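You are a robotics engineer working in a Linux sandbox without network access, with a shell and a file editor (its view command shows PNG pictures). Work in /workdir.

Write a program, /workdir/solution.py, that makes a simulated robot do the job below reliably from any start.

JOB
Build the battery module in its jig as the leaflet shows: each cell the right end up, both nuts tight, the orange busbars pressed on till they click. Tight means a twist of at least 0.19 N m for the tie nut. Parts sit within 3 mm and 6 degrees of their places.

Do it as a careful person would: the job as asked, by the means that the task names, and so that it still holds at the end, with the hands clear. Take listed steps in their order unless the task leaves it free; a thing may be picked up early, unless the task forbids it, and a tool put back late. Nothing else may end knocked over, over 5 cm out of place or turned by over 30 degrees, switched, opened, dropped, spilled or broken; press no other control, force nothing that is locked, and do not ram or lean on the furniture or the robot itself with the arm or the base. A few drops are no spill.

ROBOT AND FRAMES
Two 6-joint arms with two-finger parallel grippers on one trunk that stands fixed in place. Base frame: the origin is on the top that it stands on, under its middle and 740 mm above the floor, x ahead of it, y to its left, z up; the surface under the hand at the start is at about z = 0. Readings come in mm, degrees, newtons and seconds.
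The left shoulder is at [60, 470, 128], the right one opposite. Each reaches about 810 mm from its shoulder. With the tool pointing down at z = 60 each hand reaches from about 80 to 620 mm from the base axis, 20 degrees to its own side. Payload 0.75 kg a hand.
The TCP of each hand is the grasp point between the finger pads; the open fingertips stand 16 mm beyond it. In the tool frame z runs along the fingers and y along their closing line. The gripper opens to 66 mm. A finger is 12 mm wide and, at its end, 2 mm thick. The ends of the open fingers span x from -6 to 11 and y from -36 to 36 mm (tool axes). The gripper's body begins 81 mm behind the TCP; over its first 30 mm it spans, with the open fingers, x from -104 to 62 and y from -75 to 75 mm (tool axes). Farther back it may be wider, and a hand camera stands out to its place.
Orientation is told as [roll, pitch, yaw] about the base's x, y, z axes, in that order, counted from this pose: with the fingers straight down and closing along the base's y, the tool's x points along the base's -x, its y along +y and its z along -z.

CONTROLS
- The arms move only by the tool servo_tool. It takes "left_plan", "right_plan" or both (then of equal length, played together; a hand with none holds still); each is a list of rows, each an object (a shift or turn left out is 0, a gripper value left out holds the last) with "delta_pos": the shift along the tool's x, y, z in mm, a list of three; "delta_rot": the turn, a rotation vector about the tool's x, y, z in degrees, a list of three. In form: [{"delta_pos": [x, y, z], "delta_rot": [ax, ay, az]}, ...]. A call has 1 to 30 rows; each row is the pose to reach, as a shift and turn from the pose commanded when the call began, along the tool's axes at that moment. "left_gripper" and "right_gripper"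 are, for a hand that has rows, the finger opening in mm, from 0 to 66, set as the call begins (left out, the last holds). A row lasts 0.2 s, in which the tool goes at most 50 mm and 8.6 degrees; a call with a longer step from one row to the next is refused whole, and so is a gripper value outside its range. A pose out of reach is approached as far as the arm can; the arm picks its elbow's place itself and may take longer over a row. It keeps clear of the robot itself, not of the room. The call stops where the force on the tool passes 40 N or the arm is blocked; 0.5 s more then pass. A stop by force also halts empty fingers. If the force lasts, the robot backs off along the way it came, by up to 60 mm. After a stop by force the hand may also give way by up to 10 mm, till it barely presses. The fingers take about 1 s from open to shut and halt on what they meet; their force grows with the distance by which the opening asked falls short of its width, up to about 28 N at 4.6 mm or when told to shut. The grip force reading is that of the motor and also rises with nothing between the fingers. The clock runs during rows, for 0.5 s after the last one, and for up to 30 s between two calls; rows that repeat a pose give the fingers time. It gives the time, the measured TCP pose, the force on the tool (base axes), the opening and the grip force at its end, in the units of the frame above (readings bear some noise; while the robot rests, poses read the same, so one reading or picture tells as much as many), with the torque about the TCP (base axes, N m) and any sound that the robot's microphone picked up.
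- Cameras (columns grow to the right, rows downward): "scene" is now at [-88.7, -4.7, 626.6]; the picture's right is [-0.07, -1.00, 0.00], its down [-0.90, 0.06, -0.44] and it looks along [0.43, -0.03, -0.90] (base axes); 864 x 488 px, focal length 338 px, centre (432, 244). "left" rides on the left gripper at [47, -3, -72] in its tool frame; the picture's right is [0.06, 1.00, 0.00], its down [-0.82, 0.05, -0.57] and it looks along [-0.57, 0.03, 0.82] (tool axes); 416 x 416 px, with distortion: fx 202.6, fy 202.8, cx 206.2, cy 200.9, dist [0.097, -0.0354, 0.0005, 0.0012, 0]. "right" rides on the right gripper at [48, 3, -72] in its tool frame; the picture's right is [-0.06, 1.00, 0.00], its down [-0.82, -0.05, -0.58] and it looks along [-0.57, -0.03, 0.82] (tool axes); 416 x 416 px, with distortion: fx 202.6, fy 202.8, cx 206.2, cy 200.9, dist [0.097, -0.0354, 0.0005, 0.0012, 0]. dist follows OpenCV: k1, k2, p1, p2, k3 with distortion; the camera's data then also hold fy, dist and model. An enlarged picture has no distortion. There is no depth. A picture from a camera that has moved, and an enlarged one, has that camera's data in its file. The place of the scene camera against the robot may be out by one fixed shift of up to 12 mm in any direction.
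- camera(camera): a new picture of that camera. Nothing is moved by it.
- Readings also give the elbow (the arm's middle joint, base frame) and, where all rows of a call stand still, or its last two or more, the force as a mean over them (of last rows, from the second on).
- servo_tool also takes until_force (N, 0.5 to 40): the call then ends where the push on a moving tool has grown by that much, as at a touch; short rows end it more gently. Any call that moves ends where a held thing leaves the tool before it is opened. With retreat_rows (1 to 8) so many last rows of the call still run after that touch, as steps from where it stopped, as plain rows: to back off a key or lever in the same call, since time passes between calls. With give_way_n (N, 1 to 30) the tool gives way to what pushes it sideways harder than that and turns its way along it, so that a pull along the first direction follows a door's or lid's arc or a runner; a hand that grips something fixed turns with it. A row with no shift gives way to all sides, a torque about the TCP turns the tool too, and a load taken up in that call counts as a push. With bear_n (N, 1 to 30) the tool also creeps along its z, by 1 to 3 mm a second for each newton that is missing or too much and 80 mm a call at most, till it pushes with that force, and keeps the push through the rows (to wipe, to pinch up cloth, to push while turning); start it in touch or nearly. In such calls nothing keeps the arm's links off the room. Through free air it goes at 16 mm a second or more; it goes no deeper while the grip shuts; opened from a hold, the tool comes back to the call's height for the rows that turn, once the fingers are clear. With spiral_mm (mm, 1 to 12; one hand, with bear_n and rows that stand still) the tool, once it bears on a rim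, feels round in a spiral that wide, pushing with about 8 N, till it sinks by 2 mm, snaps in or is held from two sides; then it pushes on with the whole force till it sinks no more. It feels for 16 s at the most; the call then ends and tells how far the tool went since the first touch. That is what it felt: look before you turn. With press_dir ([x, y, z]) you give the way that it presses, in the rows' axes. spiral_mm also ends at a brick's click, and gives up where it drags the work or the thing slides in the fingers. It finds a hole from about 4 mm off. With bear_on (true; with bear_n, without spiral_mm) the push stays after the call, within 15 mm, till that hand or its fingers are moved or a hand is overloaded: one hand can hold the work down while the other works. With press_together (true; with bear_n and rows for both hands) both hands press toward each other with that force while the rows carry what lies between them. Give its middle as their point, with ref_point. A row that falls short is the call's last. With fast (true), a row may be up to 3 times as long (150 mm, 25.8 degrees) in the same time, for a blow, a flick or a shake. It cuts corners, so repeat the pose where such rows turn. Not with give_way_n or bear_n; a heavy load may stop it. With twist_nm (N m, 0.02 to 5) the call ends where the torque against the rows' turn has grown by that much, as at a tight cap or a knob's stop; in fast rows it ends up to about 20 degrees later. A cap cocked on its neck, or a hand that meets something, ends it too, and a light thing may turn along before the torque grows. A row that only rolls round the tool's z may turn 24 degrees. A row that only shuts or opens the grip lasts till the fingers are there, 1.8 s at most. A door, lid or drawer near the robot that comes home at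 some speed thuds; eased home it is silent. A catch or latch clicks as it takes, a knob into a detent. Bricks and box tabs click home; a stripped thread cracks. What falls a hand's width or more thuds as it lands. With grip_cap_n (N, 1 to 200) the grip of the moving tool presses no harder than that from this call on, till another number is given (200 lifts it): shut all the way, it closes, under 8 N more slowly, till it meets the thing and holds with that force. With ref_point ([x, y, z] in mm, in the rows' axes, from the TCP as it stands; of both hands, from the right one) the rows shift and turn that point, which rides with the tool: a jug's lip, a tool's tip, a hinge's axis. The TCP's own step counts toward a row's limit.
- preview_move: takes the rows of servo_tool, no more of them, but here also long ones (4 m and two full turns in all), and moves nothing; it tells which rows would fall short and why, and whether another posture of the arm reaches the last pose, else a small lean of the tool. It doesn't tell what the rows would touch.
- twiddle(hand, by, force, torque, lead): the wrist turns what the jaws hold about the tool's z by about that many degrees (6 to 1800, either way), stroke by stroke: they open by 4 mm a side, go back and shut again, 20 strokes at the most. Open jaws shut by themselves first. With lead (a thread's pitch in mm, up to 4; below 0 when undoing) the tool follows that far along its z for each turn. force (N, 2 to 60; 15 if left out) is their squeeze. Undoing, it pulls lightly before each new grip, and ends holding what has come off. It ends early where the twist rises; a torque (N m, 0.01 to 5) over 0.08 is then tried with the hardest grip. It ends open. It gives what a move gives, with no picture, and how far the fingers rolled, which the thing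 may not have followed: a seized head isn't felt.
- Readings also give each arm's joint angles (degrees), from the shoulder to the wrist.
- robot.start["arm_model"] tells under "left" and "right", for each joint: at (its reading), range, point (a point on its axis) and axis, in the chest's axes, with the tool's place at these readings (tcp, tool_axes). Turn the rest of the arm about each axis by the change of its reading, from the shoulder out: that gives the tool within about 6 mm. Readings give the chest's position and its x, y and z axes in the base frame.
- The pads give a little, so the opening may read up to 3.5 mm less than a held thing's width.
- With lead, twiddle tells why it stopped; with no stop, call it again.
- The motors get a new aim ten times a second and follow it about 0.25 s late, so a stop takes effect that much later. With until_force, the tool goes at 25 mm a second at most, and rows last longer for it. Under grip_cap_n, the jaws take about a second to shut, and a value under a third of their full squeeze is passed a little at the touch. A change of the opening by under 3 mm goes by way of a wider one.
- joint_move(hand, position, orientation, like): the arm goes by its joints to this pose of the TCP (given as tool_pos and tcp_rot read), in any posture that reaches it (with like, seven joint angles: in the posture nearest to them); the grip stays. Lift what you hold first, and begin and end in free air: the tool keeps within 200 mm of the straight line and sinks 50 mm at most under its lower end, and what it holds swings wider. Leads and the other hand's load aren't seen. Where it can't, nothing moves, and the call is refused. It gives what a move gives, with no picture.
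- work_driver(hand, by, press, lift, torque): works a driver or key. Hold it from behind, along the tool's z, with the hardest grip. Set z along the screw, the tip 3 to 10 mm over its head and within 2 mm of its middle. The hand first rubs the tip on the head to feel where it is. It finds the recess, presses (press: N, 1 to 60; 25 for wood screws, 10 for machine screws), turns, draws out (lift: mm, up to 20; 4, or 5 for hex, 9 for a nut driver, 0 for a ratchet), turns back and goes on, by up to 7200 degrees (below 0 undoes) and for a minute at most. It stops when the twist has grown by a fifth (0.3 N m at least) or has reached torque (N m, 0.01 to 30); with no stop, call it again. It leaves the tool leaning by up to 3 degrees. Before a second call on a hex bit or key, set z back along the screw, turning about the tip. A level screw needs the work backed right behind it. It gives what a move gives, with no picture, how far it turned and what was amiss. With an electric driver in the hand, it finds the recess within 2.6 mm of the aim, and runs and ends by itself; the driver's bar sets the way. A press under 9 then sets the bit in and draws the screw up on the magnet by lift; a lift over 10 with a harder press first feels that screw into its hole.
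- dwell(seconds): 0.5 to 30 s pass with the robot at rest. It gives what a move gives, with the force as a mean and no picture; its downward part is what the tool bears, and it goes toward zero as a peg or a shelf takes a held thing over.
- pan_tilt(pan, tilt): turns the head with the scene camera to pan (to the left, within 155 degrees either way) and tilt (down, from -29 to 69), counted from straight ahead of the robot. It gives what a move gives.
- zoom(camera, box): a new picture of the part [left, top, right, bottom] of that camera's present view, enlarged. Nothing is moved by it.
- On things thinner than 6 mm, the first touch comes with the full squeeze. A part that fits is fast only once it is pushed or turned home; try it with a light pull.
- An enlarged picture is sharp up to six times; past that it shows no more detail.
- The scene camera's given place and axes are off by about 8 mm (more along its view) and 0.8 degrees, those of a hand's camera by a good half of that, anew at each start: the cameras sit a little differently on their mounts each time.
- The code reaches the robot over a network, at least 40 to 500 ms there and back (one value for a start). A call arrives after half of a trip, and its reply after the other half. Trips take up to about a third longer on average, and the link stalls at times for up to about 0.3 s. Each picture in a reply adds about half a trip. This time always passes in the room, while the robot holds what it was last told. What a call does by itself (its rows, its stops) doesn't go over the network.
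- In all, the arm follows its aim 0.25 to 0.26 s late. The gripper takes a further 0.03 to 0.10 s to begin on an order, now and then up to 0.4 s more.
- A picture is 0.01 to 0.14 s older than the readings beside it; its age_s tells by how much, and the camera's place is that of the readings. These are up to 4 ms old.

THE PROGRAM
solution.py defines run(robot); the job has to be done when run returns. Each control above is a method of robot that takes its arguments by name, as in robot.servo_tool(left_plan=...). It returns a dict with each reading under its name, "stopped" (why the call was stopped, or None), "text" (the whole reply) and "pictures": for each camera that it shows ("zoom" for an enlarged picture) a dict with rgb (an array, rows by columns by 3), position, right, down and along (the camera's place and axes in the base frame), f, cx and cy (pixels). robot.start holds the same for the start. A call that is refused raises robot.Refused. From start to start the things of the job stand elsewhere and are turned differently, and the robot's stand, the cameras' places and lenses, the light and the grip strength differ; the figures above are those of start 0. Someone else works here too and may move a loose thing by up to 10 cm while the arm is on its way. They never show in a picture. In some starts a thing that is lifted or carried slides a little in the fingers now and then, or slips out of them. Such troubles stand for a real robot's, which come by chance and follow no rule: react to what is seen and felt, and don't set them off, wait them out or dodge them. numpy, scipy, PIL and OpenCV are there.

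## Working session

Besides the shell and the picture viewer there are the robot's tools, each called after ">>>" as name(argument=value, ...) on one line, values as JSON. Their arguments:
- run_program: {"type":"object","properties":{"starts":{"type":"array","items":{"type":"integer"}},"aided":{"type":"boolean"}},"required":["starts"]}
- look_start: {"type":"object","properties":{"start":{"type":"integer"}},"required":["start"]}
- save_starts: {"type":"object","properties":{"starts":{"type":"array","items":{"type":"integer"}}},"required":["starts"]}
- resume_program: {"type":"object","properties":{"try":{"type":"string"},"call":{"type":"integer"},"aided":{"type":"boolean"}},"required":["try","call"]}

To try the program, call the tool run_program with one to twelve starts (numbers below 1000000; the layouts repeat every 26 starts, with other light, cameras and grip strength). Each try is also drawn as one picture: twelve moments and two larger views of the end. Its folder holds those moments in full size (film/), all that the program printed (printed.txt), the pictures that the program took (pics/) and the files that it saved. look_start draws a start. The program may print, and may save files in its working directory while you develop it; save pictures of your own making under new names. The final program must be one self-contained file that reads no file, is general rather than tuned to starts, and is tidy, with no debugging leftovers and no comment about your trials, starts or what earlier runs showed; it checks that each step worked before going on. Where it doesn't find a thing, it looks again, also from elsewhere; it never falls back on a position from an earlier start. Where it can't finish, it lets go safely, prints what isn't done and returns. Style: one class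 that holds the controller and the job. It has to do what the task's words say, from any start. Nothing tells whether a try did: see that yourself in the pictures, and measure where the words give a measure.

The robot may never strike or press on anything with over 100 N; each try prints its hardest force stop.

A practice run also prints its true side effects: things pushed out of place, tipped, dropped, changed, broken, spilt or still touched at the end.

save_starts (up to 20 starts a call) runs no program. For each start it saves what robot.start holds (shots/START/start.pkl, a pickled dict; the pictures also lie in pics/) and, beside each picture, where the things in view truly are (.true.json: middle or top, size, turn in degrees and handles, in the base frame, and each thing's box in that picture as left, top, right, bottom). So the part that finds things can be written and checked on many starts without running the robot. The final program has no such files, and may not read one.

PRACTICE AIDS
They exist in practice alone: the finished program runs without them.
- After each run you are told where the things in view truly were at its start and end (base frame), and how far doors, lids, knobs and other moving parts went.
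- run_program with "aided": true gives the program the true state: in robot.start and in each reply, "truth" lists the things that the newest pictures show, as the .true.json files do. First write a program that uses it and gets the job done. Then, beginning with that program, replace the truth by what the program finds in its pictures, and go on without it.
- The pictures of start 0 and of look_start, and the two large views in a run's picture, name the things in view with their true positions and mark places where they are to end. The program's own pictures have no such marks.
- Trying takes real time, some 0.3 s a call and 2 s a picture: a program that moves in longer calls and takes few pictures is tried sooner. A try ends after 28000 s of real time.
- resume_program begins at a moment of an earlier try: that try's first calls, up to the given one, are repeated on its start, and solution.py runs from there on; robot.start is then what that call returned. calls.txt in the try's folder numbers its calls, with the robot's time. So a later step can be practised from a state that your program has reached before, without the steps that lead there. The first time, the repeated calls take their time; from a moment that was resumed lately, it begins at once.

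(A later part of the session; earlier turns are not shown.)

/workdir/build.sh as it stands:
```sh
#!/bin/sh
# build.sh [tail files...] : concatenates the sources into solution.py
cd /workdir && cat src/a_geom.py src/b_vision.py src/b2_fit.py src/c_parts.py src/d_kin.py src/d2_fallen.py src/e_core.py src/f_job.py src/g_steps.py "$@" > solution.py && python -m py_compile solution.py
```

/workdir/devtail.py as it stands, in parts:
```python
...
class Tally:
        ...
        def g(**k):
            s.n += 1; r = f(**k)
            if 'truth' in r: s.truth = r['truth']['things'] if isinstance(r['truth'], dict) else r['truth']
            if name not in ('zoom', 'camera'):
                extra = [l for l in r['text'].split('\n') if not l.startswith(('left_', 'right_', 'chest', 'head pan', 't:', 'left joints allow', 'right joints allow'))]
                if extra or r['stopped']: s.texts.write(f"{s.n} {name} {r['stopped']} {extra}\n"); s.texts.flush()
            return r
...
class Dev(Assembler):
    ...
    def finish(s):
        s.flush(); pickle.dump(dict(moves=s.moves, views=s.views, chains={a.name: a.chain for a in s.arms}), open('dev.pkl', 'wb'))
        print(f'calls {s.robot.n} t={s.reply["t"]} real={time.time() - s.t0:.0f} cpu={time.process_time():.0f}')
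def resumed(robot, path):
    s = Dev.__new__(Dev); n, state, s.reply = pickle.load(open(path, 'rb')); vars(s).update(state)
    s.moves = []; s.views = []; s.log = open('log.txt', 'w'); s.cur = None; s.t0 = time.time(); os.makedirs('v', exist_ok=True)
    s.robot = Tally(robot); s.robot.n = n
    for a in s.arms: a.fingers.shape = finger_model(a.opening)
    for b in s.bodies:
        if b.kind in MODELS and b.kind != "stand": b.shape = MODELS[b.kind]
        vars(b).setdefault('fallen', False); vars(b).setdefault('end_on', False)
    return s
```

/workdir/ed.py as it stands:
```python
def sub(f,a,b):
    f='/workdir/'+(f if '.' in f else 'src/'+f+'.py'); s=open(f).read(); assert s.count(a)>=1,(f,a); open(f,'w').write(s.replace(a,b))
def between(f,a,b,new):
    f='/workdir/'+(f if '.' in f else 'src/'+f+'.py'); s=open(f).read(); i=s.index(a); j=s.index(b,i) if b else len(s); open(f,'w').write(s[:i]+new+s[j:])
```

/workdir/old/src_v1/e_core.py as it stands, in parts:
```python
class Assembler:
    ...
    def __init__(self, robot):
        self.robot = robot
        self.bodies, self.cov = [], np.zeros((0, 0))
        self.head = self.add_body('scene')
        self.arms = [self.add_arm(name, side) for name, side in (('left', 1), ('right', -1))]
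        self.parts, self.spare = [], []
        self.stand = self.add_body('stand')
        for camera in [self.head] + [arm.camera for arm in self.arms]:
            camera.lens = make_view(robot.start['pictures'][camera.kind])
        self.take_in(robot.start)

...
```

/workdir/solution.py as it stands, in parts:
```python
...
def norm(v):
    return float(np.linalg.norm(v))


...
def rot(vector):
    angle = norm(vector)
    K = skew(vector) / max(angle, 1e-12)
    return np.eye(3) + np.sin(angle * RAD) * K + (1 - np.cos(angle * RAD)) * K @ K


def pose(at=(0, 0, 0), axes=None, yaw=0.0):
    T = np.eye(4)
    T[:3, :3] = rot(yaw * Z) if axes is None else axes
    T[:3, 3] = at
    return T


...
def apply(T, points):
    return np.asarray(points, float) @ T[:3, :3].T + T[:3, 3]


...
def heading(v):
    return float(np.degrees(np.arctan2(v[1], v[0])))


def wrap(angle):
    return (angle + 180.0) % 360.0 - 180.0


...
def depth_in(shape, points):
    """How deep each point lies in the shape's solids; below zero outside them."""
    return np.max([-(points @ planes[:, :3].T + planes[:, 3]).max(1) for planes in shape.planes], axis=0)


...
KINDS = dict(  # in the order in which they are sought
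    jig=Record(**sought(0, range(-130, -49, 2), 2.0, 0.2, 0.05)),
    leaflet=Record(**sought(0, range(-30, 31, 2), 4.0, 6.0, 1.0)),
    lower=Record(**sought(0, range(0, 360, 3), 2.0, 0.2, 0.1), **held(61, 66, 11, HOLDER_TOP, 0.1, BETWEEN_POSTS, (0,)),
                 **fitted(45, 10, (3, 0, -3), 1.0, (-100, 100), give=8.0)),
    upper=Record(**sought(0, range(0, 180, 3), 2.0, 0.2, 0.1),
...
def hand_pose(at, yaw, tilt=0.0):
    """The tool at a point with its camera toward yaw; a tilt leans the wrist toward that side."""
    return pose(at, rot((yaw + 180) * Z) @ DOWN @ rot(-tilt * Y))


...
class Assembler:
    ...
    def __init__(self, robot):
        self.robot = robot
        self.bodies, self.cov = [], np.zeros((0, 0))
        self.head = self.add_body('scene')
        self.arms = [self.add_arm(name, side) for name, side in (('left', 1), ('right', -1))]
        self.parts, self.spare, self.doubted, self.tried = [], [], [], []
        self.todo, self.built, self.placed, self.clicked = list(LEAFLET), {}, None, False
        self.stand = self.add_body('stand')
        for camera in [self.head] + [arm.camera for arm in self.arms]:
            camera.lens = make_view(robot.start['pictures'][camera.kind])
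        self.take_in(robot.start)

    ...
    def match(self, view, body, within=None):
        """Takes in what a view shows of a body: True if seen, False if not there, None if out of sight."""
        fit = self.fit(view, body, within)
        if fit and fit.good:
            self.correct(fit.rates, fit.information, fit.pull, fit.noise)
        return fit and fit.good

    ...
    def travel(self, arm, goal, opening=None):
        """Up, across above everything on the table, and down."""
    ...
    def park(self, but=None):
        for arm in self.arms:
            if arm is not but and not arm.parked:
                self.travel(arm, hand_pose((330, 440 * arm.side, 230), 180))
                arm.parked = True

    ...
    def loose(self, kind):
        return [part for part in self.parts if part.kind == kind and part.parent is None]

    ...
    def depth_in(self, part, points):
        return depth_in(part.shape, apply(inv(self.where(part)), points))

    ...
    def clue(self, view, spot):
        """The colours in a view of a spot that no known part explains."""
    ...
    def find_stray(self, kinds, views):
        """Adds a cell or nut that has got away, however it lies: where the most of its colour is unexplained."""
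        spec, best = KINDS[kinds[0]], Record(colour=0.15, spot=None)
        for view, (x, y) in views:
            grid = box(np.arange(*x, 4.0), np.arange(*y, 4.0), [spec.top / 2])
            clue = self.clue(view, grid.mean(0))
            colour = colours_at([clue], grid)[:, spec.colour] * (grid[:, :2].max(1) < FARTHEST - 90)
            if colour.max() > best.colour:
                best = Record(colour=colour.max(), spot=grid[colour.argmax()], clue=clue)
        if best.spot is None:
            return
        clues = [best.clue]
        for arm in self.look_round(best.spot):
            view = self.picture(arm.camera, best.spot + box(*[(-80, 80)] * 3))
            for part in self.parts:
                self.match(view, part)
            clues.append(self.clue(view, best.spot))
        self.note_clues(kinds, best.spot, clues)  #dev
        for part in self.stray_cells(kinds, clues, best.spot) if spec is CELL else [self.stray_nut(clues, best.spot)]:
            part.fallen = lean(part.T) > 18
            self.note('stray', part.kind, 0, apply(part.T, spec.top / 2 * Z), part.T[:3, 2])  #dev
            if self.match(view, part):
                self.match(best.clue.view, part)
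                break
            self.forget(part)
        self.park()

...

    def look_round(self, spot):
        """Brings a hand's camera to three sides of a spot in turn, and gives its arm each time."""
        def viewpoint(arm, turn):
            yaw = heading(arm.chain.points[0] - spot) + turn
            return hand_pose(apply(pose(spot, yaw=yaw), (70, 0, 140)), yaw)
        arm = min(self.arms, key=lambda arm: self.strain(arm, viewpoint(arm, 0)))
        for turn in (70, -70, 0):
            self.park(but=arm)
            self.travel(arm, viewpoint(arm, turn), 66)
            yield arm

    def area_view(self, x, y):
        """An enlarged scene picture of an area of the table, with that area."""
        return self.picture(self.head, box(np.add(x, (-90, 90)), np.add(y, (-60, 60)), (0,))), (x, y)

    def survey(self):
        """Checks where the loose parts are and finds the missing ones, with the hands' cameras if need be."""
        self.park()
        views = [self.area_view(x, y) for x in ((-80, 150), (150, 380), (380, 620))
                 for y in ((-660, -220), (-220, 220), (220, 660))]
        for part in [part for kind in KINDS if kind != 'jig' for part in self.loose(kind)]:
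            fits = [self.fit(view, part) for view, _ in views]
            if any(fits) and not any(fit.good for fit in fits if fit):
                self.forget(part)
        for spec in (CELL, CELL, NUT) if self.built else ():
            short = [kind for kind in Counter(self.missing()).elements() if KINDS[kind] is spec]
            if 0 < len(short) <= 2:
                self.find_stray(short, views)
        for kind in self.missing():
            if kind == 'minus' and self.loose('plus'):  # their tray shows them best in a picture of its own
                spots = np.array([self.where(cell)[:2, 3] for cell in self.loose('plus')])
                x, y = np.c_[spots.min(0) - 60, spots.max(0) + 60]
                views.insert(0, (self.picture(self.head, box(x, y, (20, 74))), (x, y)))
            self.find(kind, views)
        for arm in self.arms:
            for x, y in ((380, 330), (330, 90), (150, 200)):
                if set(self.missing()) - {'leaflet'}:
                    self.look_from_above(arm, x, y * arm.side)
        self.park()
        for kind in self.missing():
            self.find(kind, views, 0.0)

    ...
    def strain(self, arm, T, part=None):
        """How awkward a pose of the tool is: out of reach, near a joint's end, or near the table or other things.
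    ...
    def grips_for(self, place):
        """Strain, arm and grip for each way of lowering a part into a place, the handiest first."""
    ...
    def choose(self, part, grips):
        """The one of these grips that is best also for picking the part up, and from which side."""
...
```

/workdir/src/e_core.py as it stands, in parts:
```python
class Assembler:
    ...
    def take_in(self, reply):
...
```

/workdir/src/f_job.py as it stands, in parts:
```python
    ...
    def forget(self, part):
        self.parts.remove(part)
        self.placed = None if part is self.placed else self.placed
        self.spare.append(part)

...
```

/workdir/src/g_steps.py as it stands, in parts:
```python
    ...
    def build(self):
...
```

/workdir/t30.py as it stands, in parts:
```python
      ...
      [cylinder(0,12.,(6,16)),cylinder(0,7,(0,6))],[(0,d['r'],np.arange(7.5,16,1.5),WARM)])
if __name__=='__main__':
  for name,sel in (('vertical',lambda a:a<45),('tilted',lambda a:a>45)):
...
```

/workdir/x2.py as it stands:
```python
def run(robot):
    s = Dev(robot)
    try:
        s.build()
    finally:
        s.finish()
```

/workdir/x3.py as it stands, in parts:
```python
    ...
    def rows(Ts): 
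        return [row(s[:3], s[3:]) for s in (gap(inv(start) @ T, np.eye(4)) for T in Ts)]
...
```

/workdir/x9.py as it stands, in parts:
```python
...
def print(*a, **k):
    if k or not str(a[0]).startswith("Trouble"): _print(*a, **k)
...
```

```bash
cd /workdir && cp -r src old/src_056 && python - <<'EOF'
from ed import *
between('f_job', "    def look_round(self, spot):", "    def area_view(", '''    def look_round(self, spot):
        """Brings a hand's camera to three sides of a spot, as far round as there is room; gives its arm each time."""
        def viewpoint(arm, turn):
            yaw = heading(arm.chain.points[0] - spot) + turn
            return hand_pose(apply(pose(spot, yaw=yaw), (70, 0, 140)), yaw)
        arm = min(self.arms, key=lambda arm: self.strain(arm, viewpoint(arm, 0)))
        for turn in (70, -70, 0):
            goals = [viewpoint(arm, share * turn) for share in (1.0, 0.7, 0.4, 0.0)]
            self.park(but=arm)
            self.travel(arm, min(goals, key=lambda goal: max(self.strain(arm, goal), 40)), 66)
            yield arm

''')
sub('f_job', """        for part in [part for kind in KINDS if kind != 'jig' for part in self.loose(kind)]:""",
 """        for part in [part for kind in KINDS if kind not in ('jig', 'leaflet') for part in self.loose(kind)]:""")
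sub('f_job', """            if colour.max() > best.colour:
""", """            for spot in self.searched:
                colour[np.linalg.norm(grid - spot, axis=1) < 25] *= 0.6
            if colour.max() > best.colour:
""")
sub('f_job', """        clues = [best.clue]
""", """        self.searched.append(best.spot)
        clues = [best.clue]
""")
sub('f_job', """                self.match(best.clue.view, part)
                break
""", """                self.match(best.clue.view, part)
                self.searched.pop()
                break
""")
sub('e_core', """        self.parts, self.spare, self.doubted, self.tried = [], [], [], []
""", """        self.parts, self.spare = [], []
        self.doubted, self.searched, self.tried = [], [], []  # finds, searches and grips that came to nothing
""")
EOF
sed -i "s/^    s.robot = Tally(robot); s.robot.n = n$/    s.robot = Tally(robot); s.robot.n = n; vars(s).setdefault('searched', [])/" devtail.py
./build.sh devtail.py && cat > t60.py <<'EOF'
import sys; sys.path.insert(0,'/workdir')
import solution as S, pickle, numpy as np
from solution import *
sys.modules['__main__'].__dict__.update(vars(S))
class R: start={}; Refused=Exception
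import os; os.makedirs('/tmp/t60',exist_ok=True); os.chdir('/tmp/t60')
s=resumed(R(), '/workdir/runs/056_start50/cp_16.pkl')
for x in range(560,-60,-70):
    row=''
    for y in range(500,-501,-100):
        spot=np.array([x,y,8.0])
        def viewpoint(arm, turn):
            yaw = heading(arm.chain.points[0] - spot) + turn
            return hand_pose(apply(pose(spot, yaw=yaw), (70, 0, 140)), yaw)
        arm = min(s.arms, key=lambda arm: s.strain(arm, viewpoint(arm, 0)))
        c=''
        for turn in (70,-70):
            k=min((1.0,.7,.4,0), key=lambda sh: max(s.strain(arm, viewpoint(arm, sh*turn)),40)); c+=f'{k*10:.0f}'.replace('10','F')
        row+=f' {c}/{min(999,s.strain(arm, viewpoint(arm, 0))):<4.0f}'
    print(f'{x:4d}',row)
EOF
python t60.py
```

```text
 560  FF/0    FF/0    FF/0    F7/0    00/9    00/999  44/9    7F/0    FF/0    FF/0    FF/0   
 490  FF/0    FF/0    FF/0    FF/0    FF/0    00/317  FF/0    FF/0    FF/0    FF/0    FF/0   
 420  F7/5    FF/4    FF/0    FF/0    FF/0    77/0    FF/0    FF/0    FF/0    FF/0    FF/0   
 350  FF/999  FF/999  FF/380  FF/0    FF/0    FF/0    FF/0    FF/0    FF/0    FF/0    FF/0   
 280  FF/999  FF/999  FF/999  FF/7    FF/0    FF/0    FF/0    FF/0    FF/0    FF/0    FF/0   
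 210  FF/999  FF/999  FF/999  FF/999  FF/0    FF/0    77/0    FF/0    FF/0    FF/2    FF/18  
 140  FF/999  FF/999  00/999  00/999  F7/1    4F/0    FF/0    FF/0    FF/0    FF/999  FF/999 
  70  FF/999  FF/999  00/999  00/999  FF/3    7F/171  FF/0    FF/0    FF/0    FF/999  FF/999 
   0  FF/999  FF/999  00/999  00/999  74/2    00/193  47/0    FF/0    FF/0    FF/999  FF/999 
```

```bash
cd /workdir && python - <<'EOF'
from ed import *
between('f_job', "    def look_round(self, spot):", "    def area_view(", '''    def look_round(self, spot):
        """Brings a hand's camera to three sides of a spot, where there is room; gives its arm each time."""
        def cost(tour):
            return sum(stop.strain + 0.3 * abs(stop.turn - turn) for stop, turn in zip(tour, (-70, 0, 70)))
        tours = []
        for arm in self.arms:
            stops = []
            for turn in range(-140, 141, 35):
                yaw = heading(arm.chain.points[0] - spot) + turn
                goal = hand_pose(apply(pose(spot, yaw=yaw), (70, 0, 140)), yaw)
                stops.append(Record(arm=arm, turn=turn, goal=goal, strain=self.strain(arm, goal)))
            tours += itertools.combinations(stops, 3)
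        first, middle, last = min(tours, key=cost)
        for stop in (last, first, middle):
            self.park(but=stop.arm)
            self.travel(stop.arm, stop.goal, 66)
            yield stop.arm

''')
EOF
./build.sh devtail.py && cat > t60.py <<'EOF'
import sys; sys.path.insert(0,'/workdir')
import solution as S, pickle, numpy as np
from solution import *
sys.modules['__main__'].__dict__.update(vars(S))
class R: start={}; Refused=Exception
import os; os.makedirs('/tmp/t60',exist_ok=True); os.chdir('/tmp/t60')
s=resumed(R(), '/workdir/runs/056_start50/cp_16.pkl')
s.park=lambda but=None:None
for x in range(560,-60,-70):
    row=''
    for y in range(450,-451,-150):
        spot=np.array([x,y,8.0]); got=[]
        s.travel=lambda arm,goal,o: got.append((arm,goal))
        list(s.look_round(spot))
        row+=' | '+got[0][0].name[0]+' '+','.join(f'{wrap(heading(g[:3,3]-spot)-heading(a.chain.points[0]-spot))/35:2.0f}' for a,g in got)+f' {min(999,max(s.strain(a,g) for a,g in got)):3.0f}'
    print(f'{x:4d}',row)
EOF
python t60.py
```

```text
 560  | l  2,-2,-0   2 | l  2,-2, 0   2 | l  1,-1, 0   6 | r  1,-1, 0 999 | r  1,-1, 0   5 | r  2,-2,-0   2 | r  2,-2, 0   2
 490  | l  2,-2,-0   2 | l  2,-2,-0   2 | l  2,-2, 0   2 | r  1,-1, 0 999 | r  2,-2, 0   2 | r  2,-2, 0   2 | r  2,-2, 0   2
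 420  | l  2,-2, 0   5 | l  2,-2, 0   2 | l  2,-2, 0   2 | r  1,-1, 0   4 | r  2,-2, 0   2 | r  2,-2,-0   2 | r  2,-2, 0   2
 350  | l  3,-2, 2  10 | l  2,-2, 1   7 | l  2,-2, 0   2 | l  2,-2, 0   4 | r  2,-2, 0   2 | r  2,-2, 0   2 | r  2,-2,-0   2
 280  | l  4,-4, 3 999 | l  4,-3, 3   5 | l  2,-2, 0   2 | l  2,-2, 0   2 | r  2,-2, 0   2 | r  2,-2, 0   2 | r  2,-2, 0   2
 210  | l  4,-4, 3 999 | l  4,-4, 3 999 | l  2,-2, 0   6 | l  2,-2, 0   2 | r  2,-2, 0   2 | r  2,-2, 0   2 | r  2,-2,-0  21
 140  | l  4,-4, 3 999 | l  4,-4, 3 999 | l  2,-2, 1   8 | r  2, 0, 1   2 | r  2,-2, 0   2 | r  2,-2, 0   2 | r  4,-4, 3  44
  70  | l  4,-4, 3 999 | l  4,-4, 3 999 | l  2,-3,-2   4 | r  3, 0, 2 171 | r  2,-2, 0   2 | r  2,-2, 0   2 | r  4,-3, 3  68
   0  | l  4,-4,-3 999 | l  4,-4,-3 999 | l  3,-2, 2   3 | l  2,-2, 0 195 | r  2,-2, 0   2 | r  2,-2, 0   2 | r  4,-2, 2  66
```

```bash
cd /workdir && cat > x11.py <<'EOF'


def run(robot):
    s = resumed(robot, PATH); s.robot.n = CALL
    s.take_in(robot.start)
    for a in s.arms: a.stopped, a.parked = True, False
    for p in s.loose('nut'): s.forget(p)
    try: s.build()
    finally: s.finish()
PATH, CALL = '/workdir/runs/056_start50/cp_16.pkl', 659
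EOF
./build.sh devtail.py x11.py
```

```text
(no output)
```

>>> resume_program(try="056_start50", call=659)

```text
start 50: the program ran to its end; ended at 1504 s after 242 calls; force stops 0; side effects: none; picture: runs/057_start50/film.png
truly, at the start (base frame, mm): lower cell holder middle [251.0, -278.0, 47.0], turned -98.0 degrees; cooling plate middle [507.0, 377.0, 21.0], turned 89.0 degrees; upper cell holder middle [512.0, -328.0, 7.0], turned -177.0 degrees; module cell middle [196.0, 288.0, 39.0], turned -121.0 degrees; module cell middle [179.0, 350.0, 39.0], turned -74.0 degrees; module cell middle [134.0, 274.0, 39.0], turned -27.0 degrees; module cell middle [258.0, 303.0, 39.0], turned 20.0 degrees; module cell middle [191.0, 189.0, 39.0], turned 67.0 degrees; module cell middle [112.0, 236.0, 39.0], turned 114.0 degrees; module cell middle [151.0, 213.0, 39.0], turned 161.0 degrees; module cell middle [157.0, 312.0, 39.0], turned -152.0 degrees; module cell middle [174.0, 250.0, 39.0], turned -105.0 degrees; module cell middle [236.0, 265.0, 39.0], turned -58.0 degrees; module cell middle [219.0, 326.0, 39.0], turned -11.0 degrees; module cell middle [213.0, 227.0, 39.0], turned 36.0 degrees; insulated busbar middle [423.0, 137.0, 17.0], turned -84.0 degrees
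truly, at the end (base frame, mm): lower cell holder middle [272.0, 10.0, 57.0], turned -90.0 degrees; cooling plate middle [272.0, 9.0, 53.0], turned 89.0 degrees; upper cell holder middle [272.0, 10.0, 82.0], turned -90.0 degrees; module cell middle [254.0, 74.0, 49.0], turned 50.0 degrees; module cell middle [255.0, -3.0, 49.0], turned 101.0 degrees; module cell middle [290.0, -3.0, 49.0], turned -169.0 degrees; module cell middle [254.0, -30.0, 49.0], turned 118.0 degrees; module cell middle [255.0, 23.0, 49.0], turned 64.0 degrees; module cell middle [254.0, 49.0, 49.0], turned -143.0 degrees; module cell middle [254.0, -56.0, 49.0], turned -114.0 degrees; insulated busbar middle [272.0, -42.0, 97.0], turned -90.0 degrees; insulated busbar middle [272.0, 62.0, 97.0], turned -90.0 degrees; insulated busbar middle [272.0, 10.0, 97.0], turned -90.0 degrees; tie nut middle [272.0, -96.0, 97.0], turned -44.0 degrees; tie nut middle [272.0, 116.0, 97.0], turned -58.0 degrees; graded cell tray middle [185.0, 269.0, 12.0], turned -121.0 degrees
Trouble with a tie nut: none was found standing.
The module is built.
calls 901 t=1504.1 real=403 cpu=11
```

```bash
cd /workdir && grep -v "sees [bmpul]" runs/057_start50/log.txt | cut -c1-150 | head -50
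```

```text
[659] ** MISHAP a tie nut none was found standing
[661] l move (contact) to [330.3 438.8 259.6] err=[-0.47 -0.51  0.59 -0.   -0.18 -0.05] F=[-6.7, 2.3, -6.5] g=58.8 
[663] r move (contact) to [ 118.8 -288.2  279.7] err=[-211.68  153.24   18.49    1.14    1.09  -99.74] F=[0.0, -5.1, -5.3] g=50.2 
[665] l move to [331.3 439.6 231.7] err=[ 0.21 -0.22  1.74  0.01 -0.06  0.06] F=[2.8, 0.0, 2.1] g=58.8 
[668] r move to [ 328.7 -438.3  232.5] err=[-1.3   1.71  2.46  0.   -0.39 -0.03] F=[-2.3, 1.5, 0.1] g=50.2 
[677]    s sees nut32 NO n=61 share=0.29 surp=1.0 step=[ 3.35  0.88 -2.12 -0.02  0.11 -0.  ]
[677]    s sees nut32 NO n=41 share=0.24 surp=0.9 step=[ 1.87 -1.    0.49 -0.01 -0.07  0.  ]
[677]    s sees nut32 NO n=62 share=0.26 surp=0.8 step=[ 1.46 -0.97  0.53  0.04  0.    0.  ]
[677]    s sees nut32 ok n=54 share=0.97 surp=1.2 step=[ 1.    1.57  1.34 -0.06  0.12 -0.  ]
[677]    s sees nut32 NO n=61 share=0.32 surp=3.1 step=[ 9.45 -2.7  -0.32  0.03  0.1  -0.  ]
[677] found nut 1.4 [ 39. 146.   0.] 0
[677]    s sees nut32 ok n=54 share=0.97 surp=1.2 step=[ 1.    1.57  1.34 -0.06  0.12 -0.  ]
[677] ** choice nut left 1.7 0.7 320 [ 0.  0. 21.  0.  0. -0.]
[679] l move to [ 40.9 147.5  88. ] err=[ 0.54 -0.31  1.98 -0.08  0.23 -0.06] F=[0.4, -0.8, 4.7] g=38.4 
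[680]    l sees nut32 ok n=52 share=0.88 surp=1.1 step=[-0.53 -1.16  0.41 -0.11  0.1  -0.  ]
[681] l move to [ 39.6 146.4  42.6] err=[-0.41 -0.87  1.5   0.02  0.11 -0.01] F=[0.6, -1.3, 4.6] g=38.4 
[682]    l sees nut32 ok n=56 share=0.97 surp=1.8 step=[-0.05  0.09  0.48 -0.18  0.49  0.  ]
[683] l move to [ 40.1 147.8  41.4] err=[-0.1   0.37  0.3   0.01 -0.04 -0.01] F=[-1.1, -8.4, -1.4] g=38.4 
[684] l move (contact) to [ 40.2 147.8  20.2] err=[ 0.04  0.37 -0.89 -0.21 -0.    0.02] F=[0.4, -2.6, 4.5] g=38.4 
[685] ** gripped 24.7 25.8 [ 0.04  0.65 -1.34 -0.15 -0.05  0.02]
[686] l move (contact) to [ 40.3 149.5  63.4] err=[ 0.02  1.43 -1.38  0.08 -0.02 -0.06] F=[-0.2, 0.3, -7.2] g=24.7 
[687]    l sees nut32 ok n=48 share=1.00 surp=0.8 step=[-0.01  0.68 -0.1   0.23 -0.55 -0.01]
[687] ** in hand [ 0.09  0.01 19.76 -0.61 -0.14  0.03] 24.7
[689] l move to [274.6 113.8 148.5] err=[-0.36 -0.3  -0.64  0.05  0.09  0.13] F=[2.3, -4.0, 0.9] g=24.7 
[690]    l sees nut32 ok n=45 share=0.97 surp=0.3 step=[-0.03  0.06  0.12 -0.01 -0.11  0.01]
[690]    l sees jig12 ok n=122 share=0.96 surp=1.2 step=[ 0.51  0.23 -0.33  0.04  0.16  0.02]
[690] ** in hand [ 0.14 -0.   19.65 -0.72 -0.14 -0.02] 24.7
[691] l move (contact) to [276.  115.2 126.5] err=[ 0.77  1.09 -0.1   0.09  0.03  0.08] F=[0.5, -1.7, 3.9] g=24.7 
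[692]    l sees nut32 ok n=45 share=0.97 surp=0.3 step=[-0.01  0.12  0.08  0.15 -0.02  0.  ]
[692]    l sees jig12 ok n=112 share=0.84 surp=2.0 step=[ 0.28  0.28 -0.05 -0.04  0.14 -0.17]
[692] ** in hand [ 0.25 -0.01 19.57 -0.73  0.01 -0.02] 24.7
[693] l move to [275.7 114.  125.7] err=[ 0.51 -0.12 -0.87 -0.04 -0.04 -0.27] F=[5.0, -8.1, 0.3] g=24.7 
[694] l move to [275.7 114.4 126.6] err=[ 0.52  0.28  0.03 -0.04 -0.14  0.12] F=[1.7, -3.5, -3.2] g=24.7 
[695] l move to [275.2 114.1 126.9] err=[ 0.02 -0.02  0.32 -0.04 -0.14  0.02] F=[-1.7, 5.2, -1.4] g=24.7 
[696] l move (contact) to [274.7 114.6 121.1] err=[-0.46  0.46  0.51 -0.03  0.06  0.14] F=[0.4, -0.5, 3.1] g=24.7 
[697]    l sees nut32 ok n=47 share=1.00 surp=0.2 step=[ 0.02  0.    0.04 -0.06 -0.06 -0.01]
[697]    l sees jig12 ok n=112 share=0.88 surp=3.1 step=[-0.29 -0.43  0.89  0.06  0.14 -0.08]
[697] ** in hand [ 0.25  0.   19.53 -0.79 -0.05 -0.  ] 24.7
[697] ** lowered 12 [-0.75 -0.38 11.82  0.02  0.04  0.16]
[698] l move (contact) to [274.8 114.7 118. ] err=[-0.36  0.66 -0.58  0.24  0.07 -0.04] F=[1.2, 1.6, 4.0] g=24.7 
[699]    l sees nut32 ok n=47 share=1.00 surp=0.1 step=[ 0.01  0.02  0.03  0.   -0.02  0.  ]
[699]    l sees jig12 ok n=111 share=0.90 surp=1.9 step=[-0.15  0.37 -0.21 -0.06  0.13 -0.01]
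[699] ** in hand [ 0.27  0.01 19.5  -0.81 -0.05 -0.01] 24.7
[699] ** lowered 10 [-0.7  -0.31  9.73 -0.05  0.17 -0.05]
[700] l move (contact) to [274.4 115.2 115.4] err=[-0.77  1.16 -1.07  0.18  0.24 -0.04] F=[-0.4, -2.0, 5.3] g=25.0 
[701]    l sees nut32 ok n=48 share=0.97 surp=0.6 step=[ 0.03  0.13 -0.08  0.05 -0.17  0.02]
[701]    l sees jig12 ok n=111 share=0.86 surp=2.0 step=[ 0.09  0.38 -0.23 -0.07  0.11 -0.02]
[701] ** in hand [ 0.38  0.04 19.57 -0.97  0.   -0.03] 25.0
[701] ** lowered 8 [-1.28 -0.72  7.09 -0.07  0.19 -0.06]
[702] l move (contact) to [274.3 114.8 114.7] err=[-0.87  0.82  3.09 -0.11 -0.03 -0.05] F=[0.6, -3.1, 15.3] g=25.0 
```

```bash
cd /workdir && python - <<'EOF'
import glob,re,numpy as np
n=0
for f in sorted(glob.glob('/workdir/runs/0[345]*/log.txt')):
    L=open(f).read().split('\n')
    if not any(l.startswith('[15] found jig') for l in L): continue
    n+=1
    last=None
    for i,l in enumerate(L):
        m=re.match(r'\[\d+\] [lr] move .*?to \[(.*?)\]',l)
        if m: last=m[1]
        if 'MISHAP' in l and 'not where' in l and 'a nut' not in l:
            nxt=next((x for x in L[i+1:i+400] if re.search(r'found (?!leaflet)|\*\* stray',x)),'')
            print(f.split('/')[3], l[:60], '|', last, '->', nxt[:70])
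print(n)
EOF
```

```text
033_start6 [636] ** MISHAP a tie nut it is not where it was seen |  335.7 -162.    85.4 -> 
033_start9 [738] ** MISHAP a tie nut it is not where it was seen | 355.1 197.5  87.9 -> [750] found nut 0.13 [349. 192.   0.] 0
033_start9 [753] ** MISHAP a tie nut it is not where it was seen | 357.5 196.9  86.4 -> [765] found nut 0.13 [349. 192.   0.] 0
033_start9 [768] ** MISHAP a tie nut it is not where it was seen | 358.1 195.9  85.7 -> [780] found nut 0.15 [349. 192.   0.] 0
033_start9 [784] ** MISHAP a tie nut it is not where it was seen | 357.  195.1  86.6 -> 
038_start6 [410] ** MISHAP the upper holder it is not where it was seen |  347.4 -338.8   38.7 -> [422] found upper 1.95 [ 306. -386.    0.] 84
038_start8 [972] ** MISHAP a busbar it is not where it was seen | 409.  131.1  51.8 -> [985] found busbar 1.86 [400.  82.   5.] 84
040_start8 [58] ** MISHAP lower it is not where it was seen |  161.3 -295.6   91.9 -> [70] found lower 1.34 [ 138. -314.    0.] -153
041_start53 [759] ** MISHAP a busbar it is not where it was seen | 407.9 -16.9  53.5 -> [772] found busbar 1.84 [398.  20.   5.] 90
041_start62 [421] ** MISHAP the upper holder it is not where it was seen |  294.1 -305.7   37.9 -> [433] found upper 1.99 [ 206. -310.    0.] 90
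041_start62 [489] ** MISHAP the upper holder it is not where it was seen | 269.5  10.4 165.5 -> 
045_start79 [143] ** MISHAP a minus-up cell it is not where it was seen | 412.2 328.2 139.4 -> [162] ** stray minus 0.69 [407.52 324.64  41.09] [ 0.07 -0.22 -0.97]
045_start79 [368] ** MISHAP a minus-up cell it is not where it was seen | 419.5 402.   91.7 -> [387] ** stray minus 0.69 [420.34 386.16  33.79] [-0.2   0.    0.98]
045_start80 [124] ** MISHAP a minus-up cell it is not where it was seen | 178.9 161.6 144.6 -> [144] ** stray minus 0.65 [170.3  155.96  43.45] [-0.04  0.02  1.  ]
045_start80 [158] ** MISHAP a minus-up cell it is not where it was seen | 180.  161.8 145.  -> [178] ** stray minus 0.66 [170.24 155.85  42.33] [-0.01  0.    1.  ]
045_start80 [191] ** MISHAP a minus-up cell it is not where it was seen | 180.9 160.6 145.9 -> [210] ** stray minus 0.66 [170.38 155.64  42.5 ] [-0.03 -0.    1.  ]
045_start80 [223] ** MISHAP a minus-up cell it is not where it was seen | 181.1 161.  145.  -> [242] ** stray minus 0.66 [171.02 155.7   41.65] [ 0. -0.  1.]
045_start80 [255] ** MISHAP a minus-up cell it is not where it was seen | 180.  159.4 145.9 -> 
045_start83 [1041] ** MISHAP a plus-up cell it is not where it was seen | 301.5 208.9 145.  -> [1057] found plus -0.13 [304. 209.   4.] 0
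045_start83 [1063] ** MISHAP a plus-up cell it is not where it was seen | 299.4 208.5 142.3 -> [1144] ** MISHAP a plus-up cell none was found standing
047_start134 [590] ** MISHAP a tie nut it is not where it was seen | 159.7  56.2  83.7 -> [602] found nut 1.37 [ 87. 117.   0.] 0
047_start136 [415] ** MISHAP the upper holder it is not where it was seen |  350.4 -341.9   40.9 -> [427] found upper 1.9 [ 320. -420.    0.] 87
047_start137 [609] ** MISHAP a tie nut it is not where it was seen |  529.  -223.6   41.4 -> [621] found nut 1.17 [ 522. -220.    0.] 0
047_start137 [653] ** MISHAP a tie nut it is not where it was seen |  257.4 -283.9   85.8 -> [665] found nut 0.29 [ 259. -281.    0.] 0
047_start137 [668] ** MISHAP a tie nut it is not where it was seen |  261.8 -285.    86.4 -> [680] found nut 0.07 [ 252. -274.    0.] 0
047_start137 [683] ** MISHAP a tie nut it is not where it was seen |  260.3 -286.8   86.2 -> 
051_start185 [495] ** MISHAP the cooling plate it is not where it was see | 333.2 553.6  66.3 -> [508] found plate 0.95 [-76. 288.   0.] 90
051_start185 [513] ** MISHAP the cooling plate it is not where it was see | -79.4 284.6 112.1 -> [527] found plate 0.86 [310. 566.   0.] 147
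051_start185 [737] ** MISHAP a tie nut it is not where it was seen |  450.3 -190.2   42.2 -> [756] ** stray nut 0 [ 522.98 -122.51    8.65] [0. 0. 1.]
051_start186 [295] ** MISHAP a minus-up cell it is not where it was seen | 259.5 192.4  44.3 -> [315] ** stray minus 0 [254.22 180.92  18.02] [ 0.48  0.88 -0.04]
051_start190 [134] ** MISHAP a minus-up cell it is not where it was seen |  90.2 146.   86.4 -> [157] ** stray minus 0 [104.87 130.06   8.84] [ 0.73 -0.57 -0.37]
051_start190 [515] ** MISHAP a plus-up cell it is not where it was seen | 304.8 159.3 146.1 -> [617] ** MISHAP a plus-up cell none was found standing
056_start185 [613] ** MISHAP a tie nut it is not where it was seen |  448.7 -190.6   80.7 -> [632] ** stray nut 0 [ 367.43 -184.65    8.57] [0. 0. 1.]
056_start45 [424] ** MISHAP the upper holder it is not where it was seen |  343.  -283.    37.8 -> [436] found upper 1.95 [ 258. -330.    0.] 99
056_start50 [655] ** MISHAP a tie nut it is not where it was seen | 137.1 153.   85.8 -> 
104
```

```bash
cd /workdir && ./build.sh devtail.py && cat > t61.py <<'EOF'
import sys; sys.path.insert(0,'/workdir')
import solution as S, pickle, numpy as np, glob
from solution import *
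sys.modules['__main__'].__dict__.update(vars(S))
class R: start={}; Refused=Exception
import os; os.makedirs('/tmp/t60',exist_ok=True); os.chdir('/tmp/t60')
rng=np.random.default_rng(1)
runs=sorted(glob.glob('/workdir/runs/056_*')+glob.glob('/workdir/runs/047_*'))
bad=0; tot=0
for r in runs[int(sys.argv[1])::2]:
    for kind,cp in (('plate',13),('upper',14)):
        if not os.path.exists(f'{r}/cp_{cp}.pkl'): continue
        s=resumed(R(), f'{r}/cp_{cp}.pkl'); place=s.todo[0]; part=s.loose(kind)[0]; T0=part.T.copy(); grips=s.grips_for(place)
        out=[]
        for k in range(5):
            a=rng.uniform(0,6.283); d=rng.uniform(50,100)*(k>0)
            part.T=pose(T0[:3,3]+d*np.array([np.cos(a),np.sin(a),0]), rot(rng.uniform(-20,20)*(k>0)*Z)@T0[:3,:3])
            pts=apply(part.T, part.shape.rows[:,:3]*(1,1,0)+(0,0,5))
            if max(s.depth_in(o,pts).max() for o in s.parts+[s.stand] if o is not part)>-5 or pts[:,:2].max()>680: continue
            c=s.choose(part,grips); tot+=1; bad+=c.cost>60
            out.append(f'{c.cost:.0f}'+(f'@{part.T[0,3]:.0f},{part.T[1,3]:.0f},{heading(part.T[:3,0]):.0f}' if c.cost>30 else ''))
        print(r[-12:],kind,' '.join(out),flush=True)
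print(bad,tot)
EOF
(python t61.py 0 > /tmp/a0.txt & python t61.py 1 > /tmp/a1.txt; wait); cat /tmp/a0.txt /tmp/a1.txt
```

```text
047_start130 plate 3 3 3 3 3
047_start130 upper 2 2 2 2 2
047_start132 plate 2 1 2 2 1
047_start132 upper 1 1 1 1 1
047_start134 plate 2 2 2 8 11
047_start134 upper 2 3 3
047_start136 plate 3 2 5 1 1
047_start136 upper 2 2 2
047_start138 plate 2 2 2 2 2
047_start138 upper 2 2 2 2 2
047_start140 plate 4 2 4 2 10
047_start140 upper 2 1
056_start185 plate 28 4 28 19
056_start185 upper 6 5 5 6 5
/056_start39 plate 4 2 1
/056_start39 upper 2 2 2
/056_start41 plate 1 1 1 1 2
/056_start41 upper 2 2 2 2
/056_start44 plate 4 2 2 2 10
/056_start44 upper 5 6 6 5
/056_start46 plate 4 10 1 9 7
/056_start46 upper 5
/056_start48 plate 14 14 10 5 8
/056_start48 upper 1 4 8 1
0 101
047_start131 plate 1 19 1 12
047_start131 upper 5 5 6 6 6
047_start133 plate 28 5 184@383,588,145 937@384,601,160 14
047_start133 upper 6 6 6 6
047_start135 plate 1 7 65@583,323,128
047_start135 upper 5 6 6 5
047_start137 plate 19 15 1 5
047_start137 upper 2 2 2 2 2
047_start139 plate 14 5 16 2
047_start139 upper 2 4
047_start142 plate 1 1 1 1
047_start142 upper 2 2 2 1 2
/056_start22 plate 14 5 3 1110@238,544,86
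/056_start22 upper 1 1 1 1
/056_start40 plate 15 6 28
/056_start40 upper 5 5 5
/056_start42 plate 2 2 2
/056_start42 upper 2 2 2
/056_start45 plate 4 1 1 3
/056_start45 upper 2 2 2 2
/056_start47 plate 12 15
/056_start47 upper 2 7 2
/056_start50 plate 2 2 2 2 2
/056_start50 upper 7 1
4 89
```

```bash
cd /workdir && ./build.sh devtail.py x2.py
```

```text
(no output)
```

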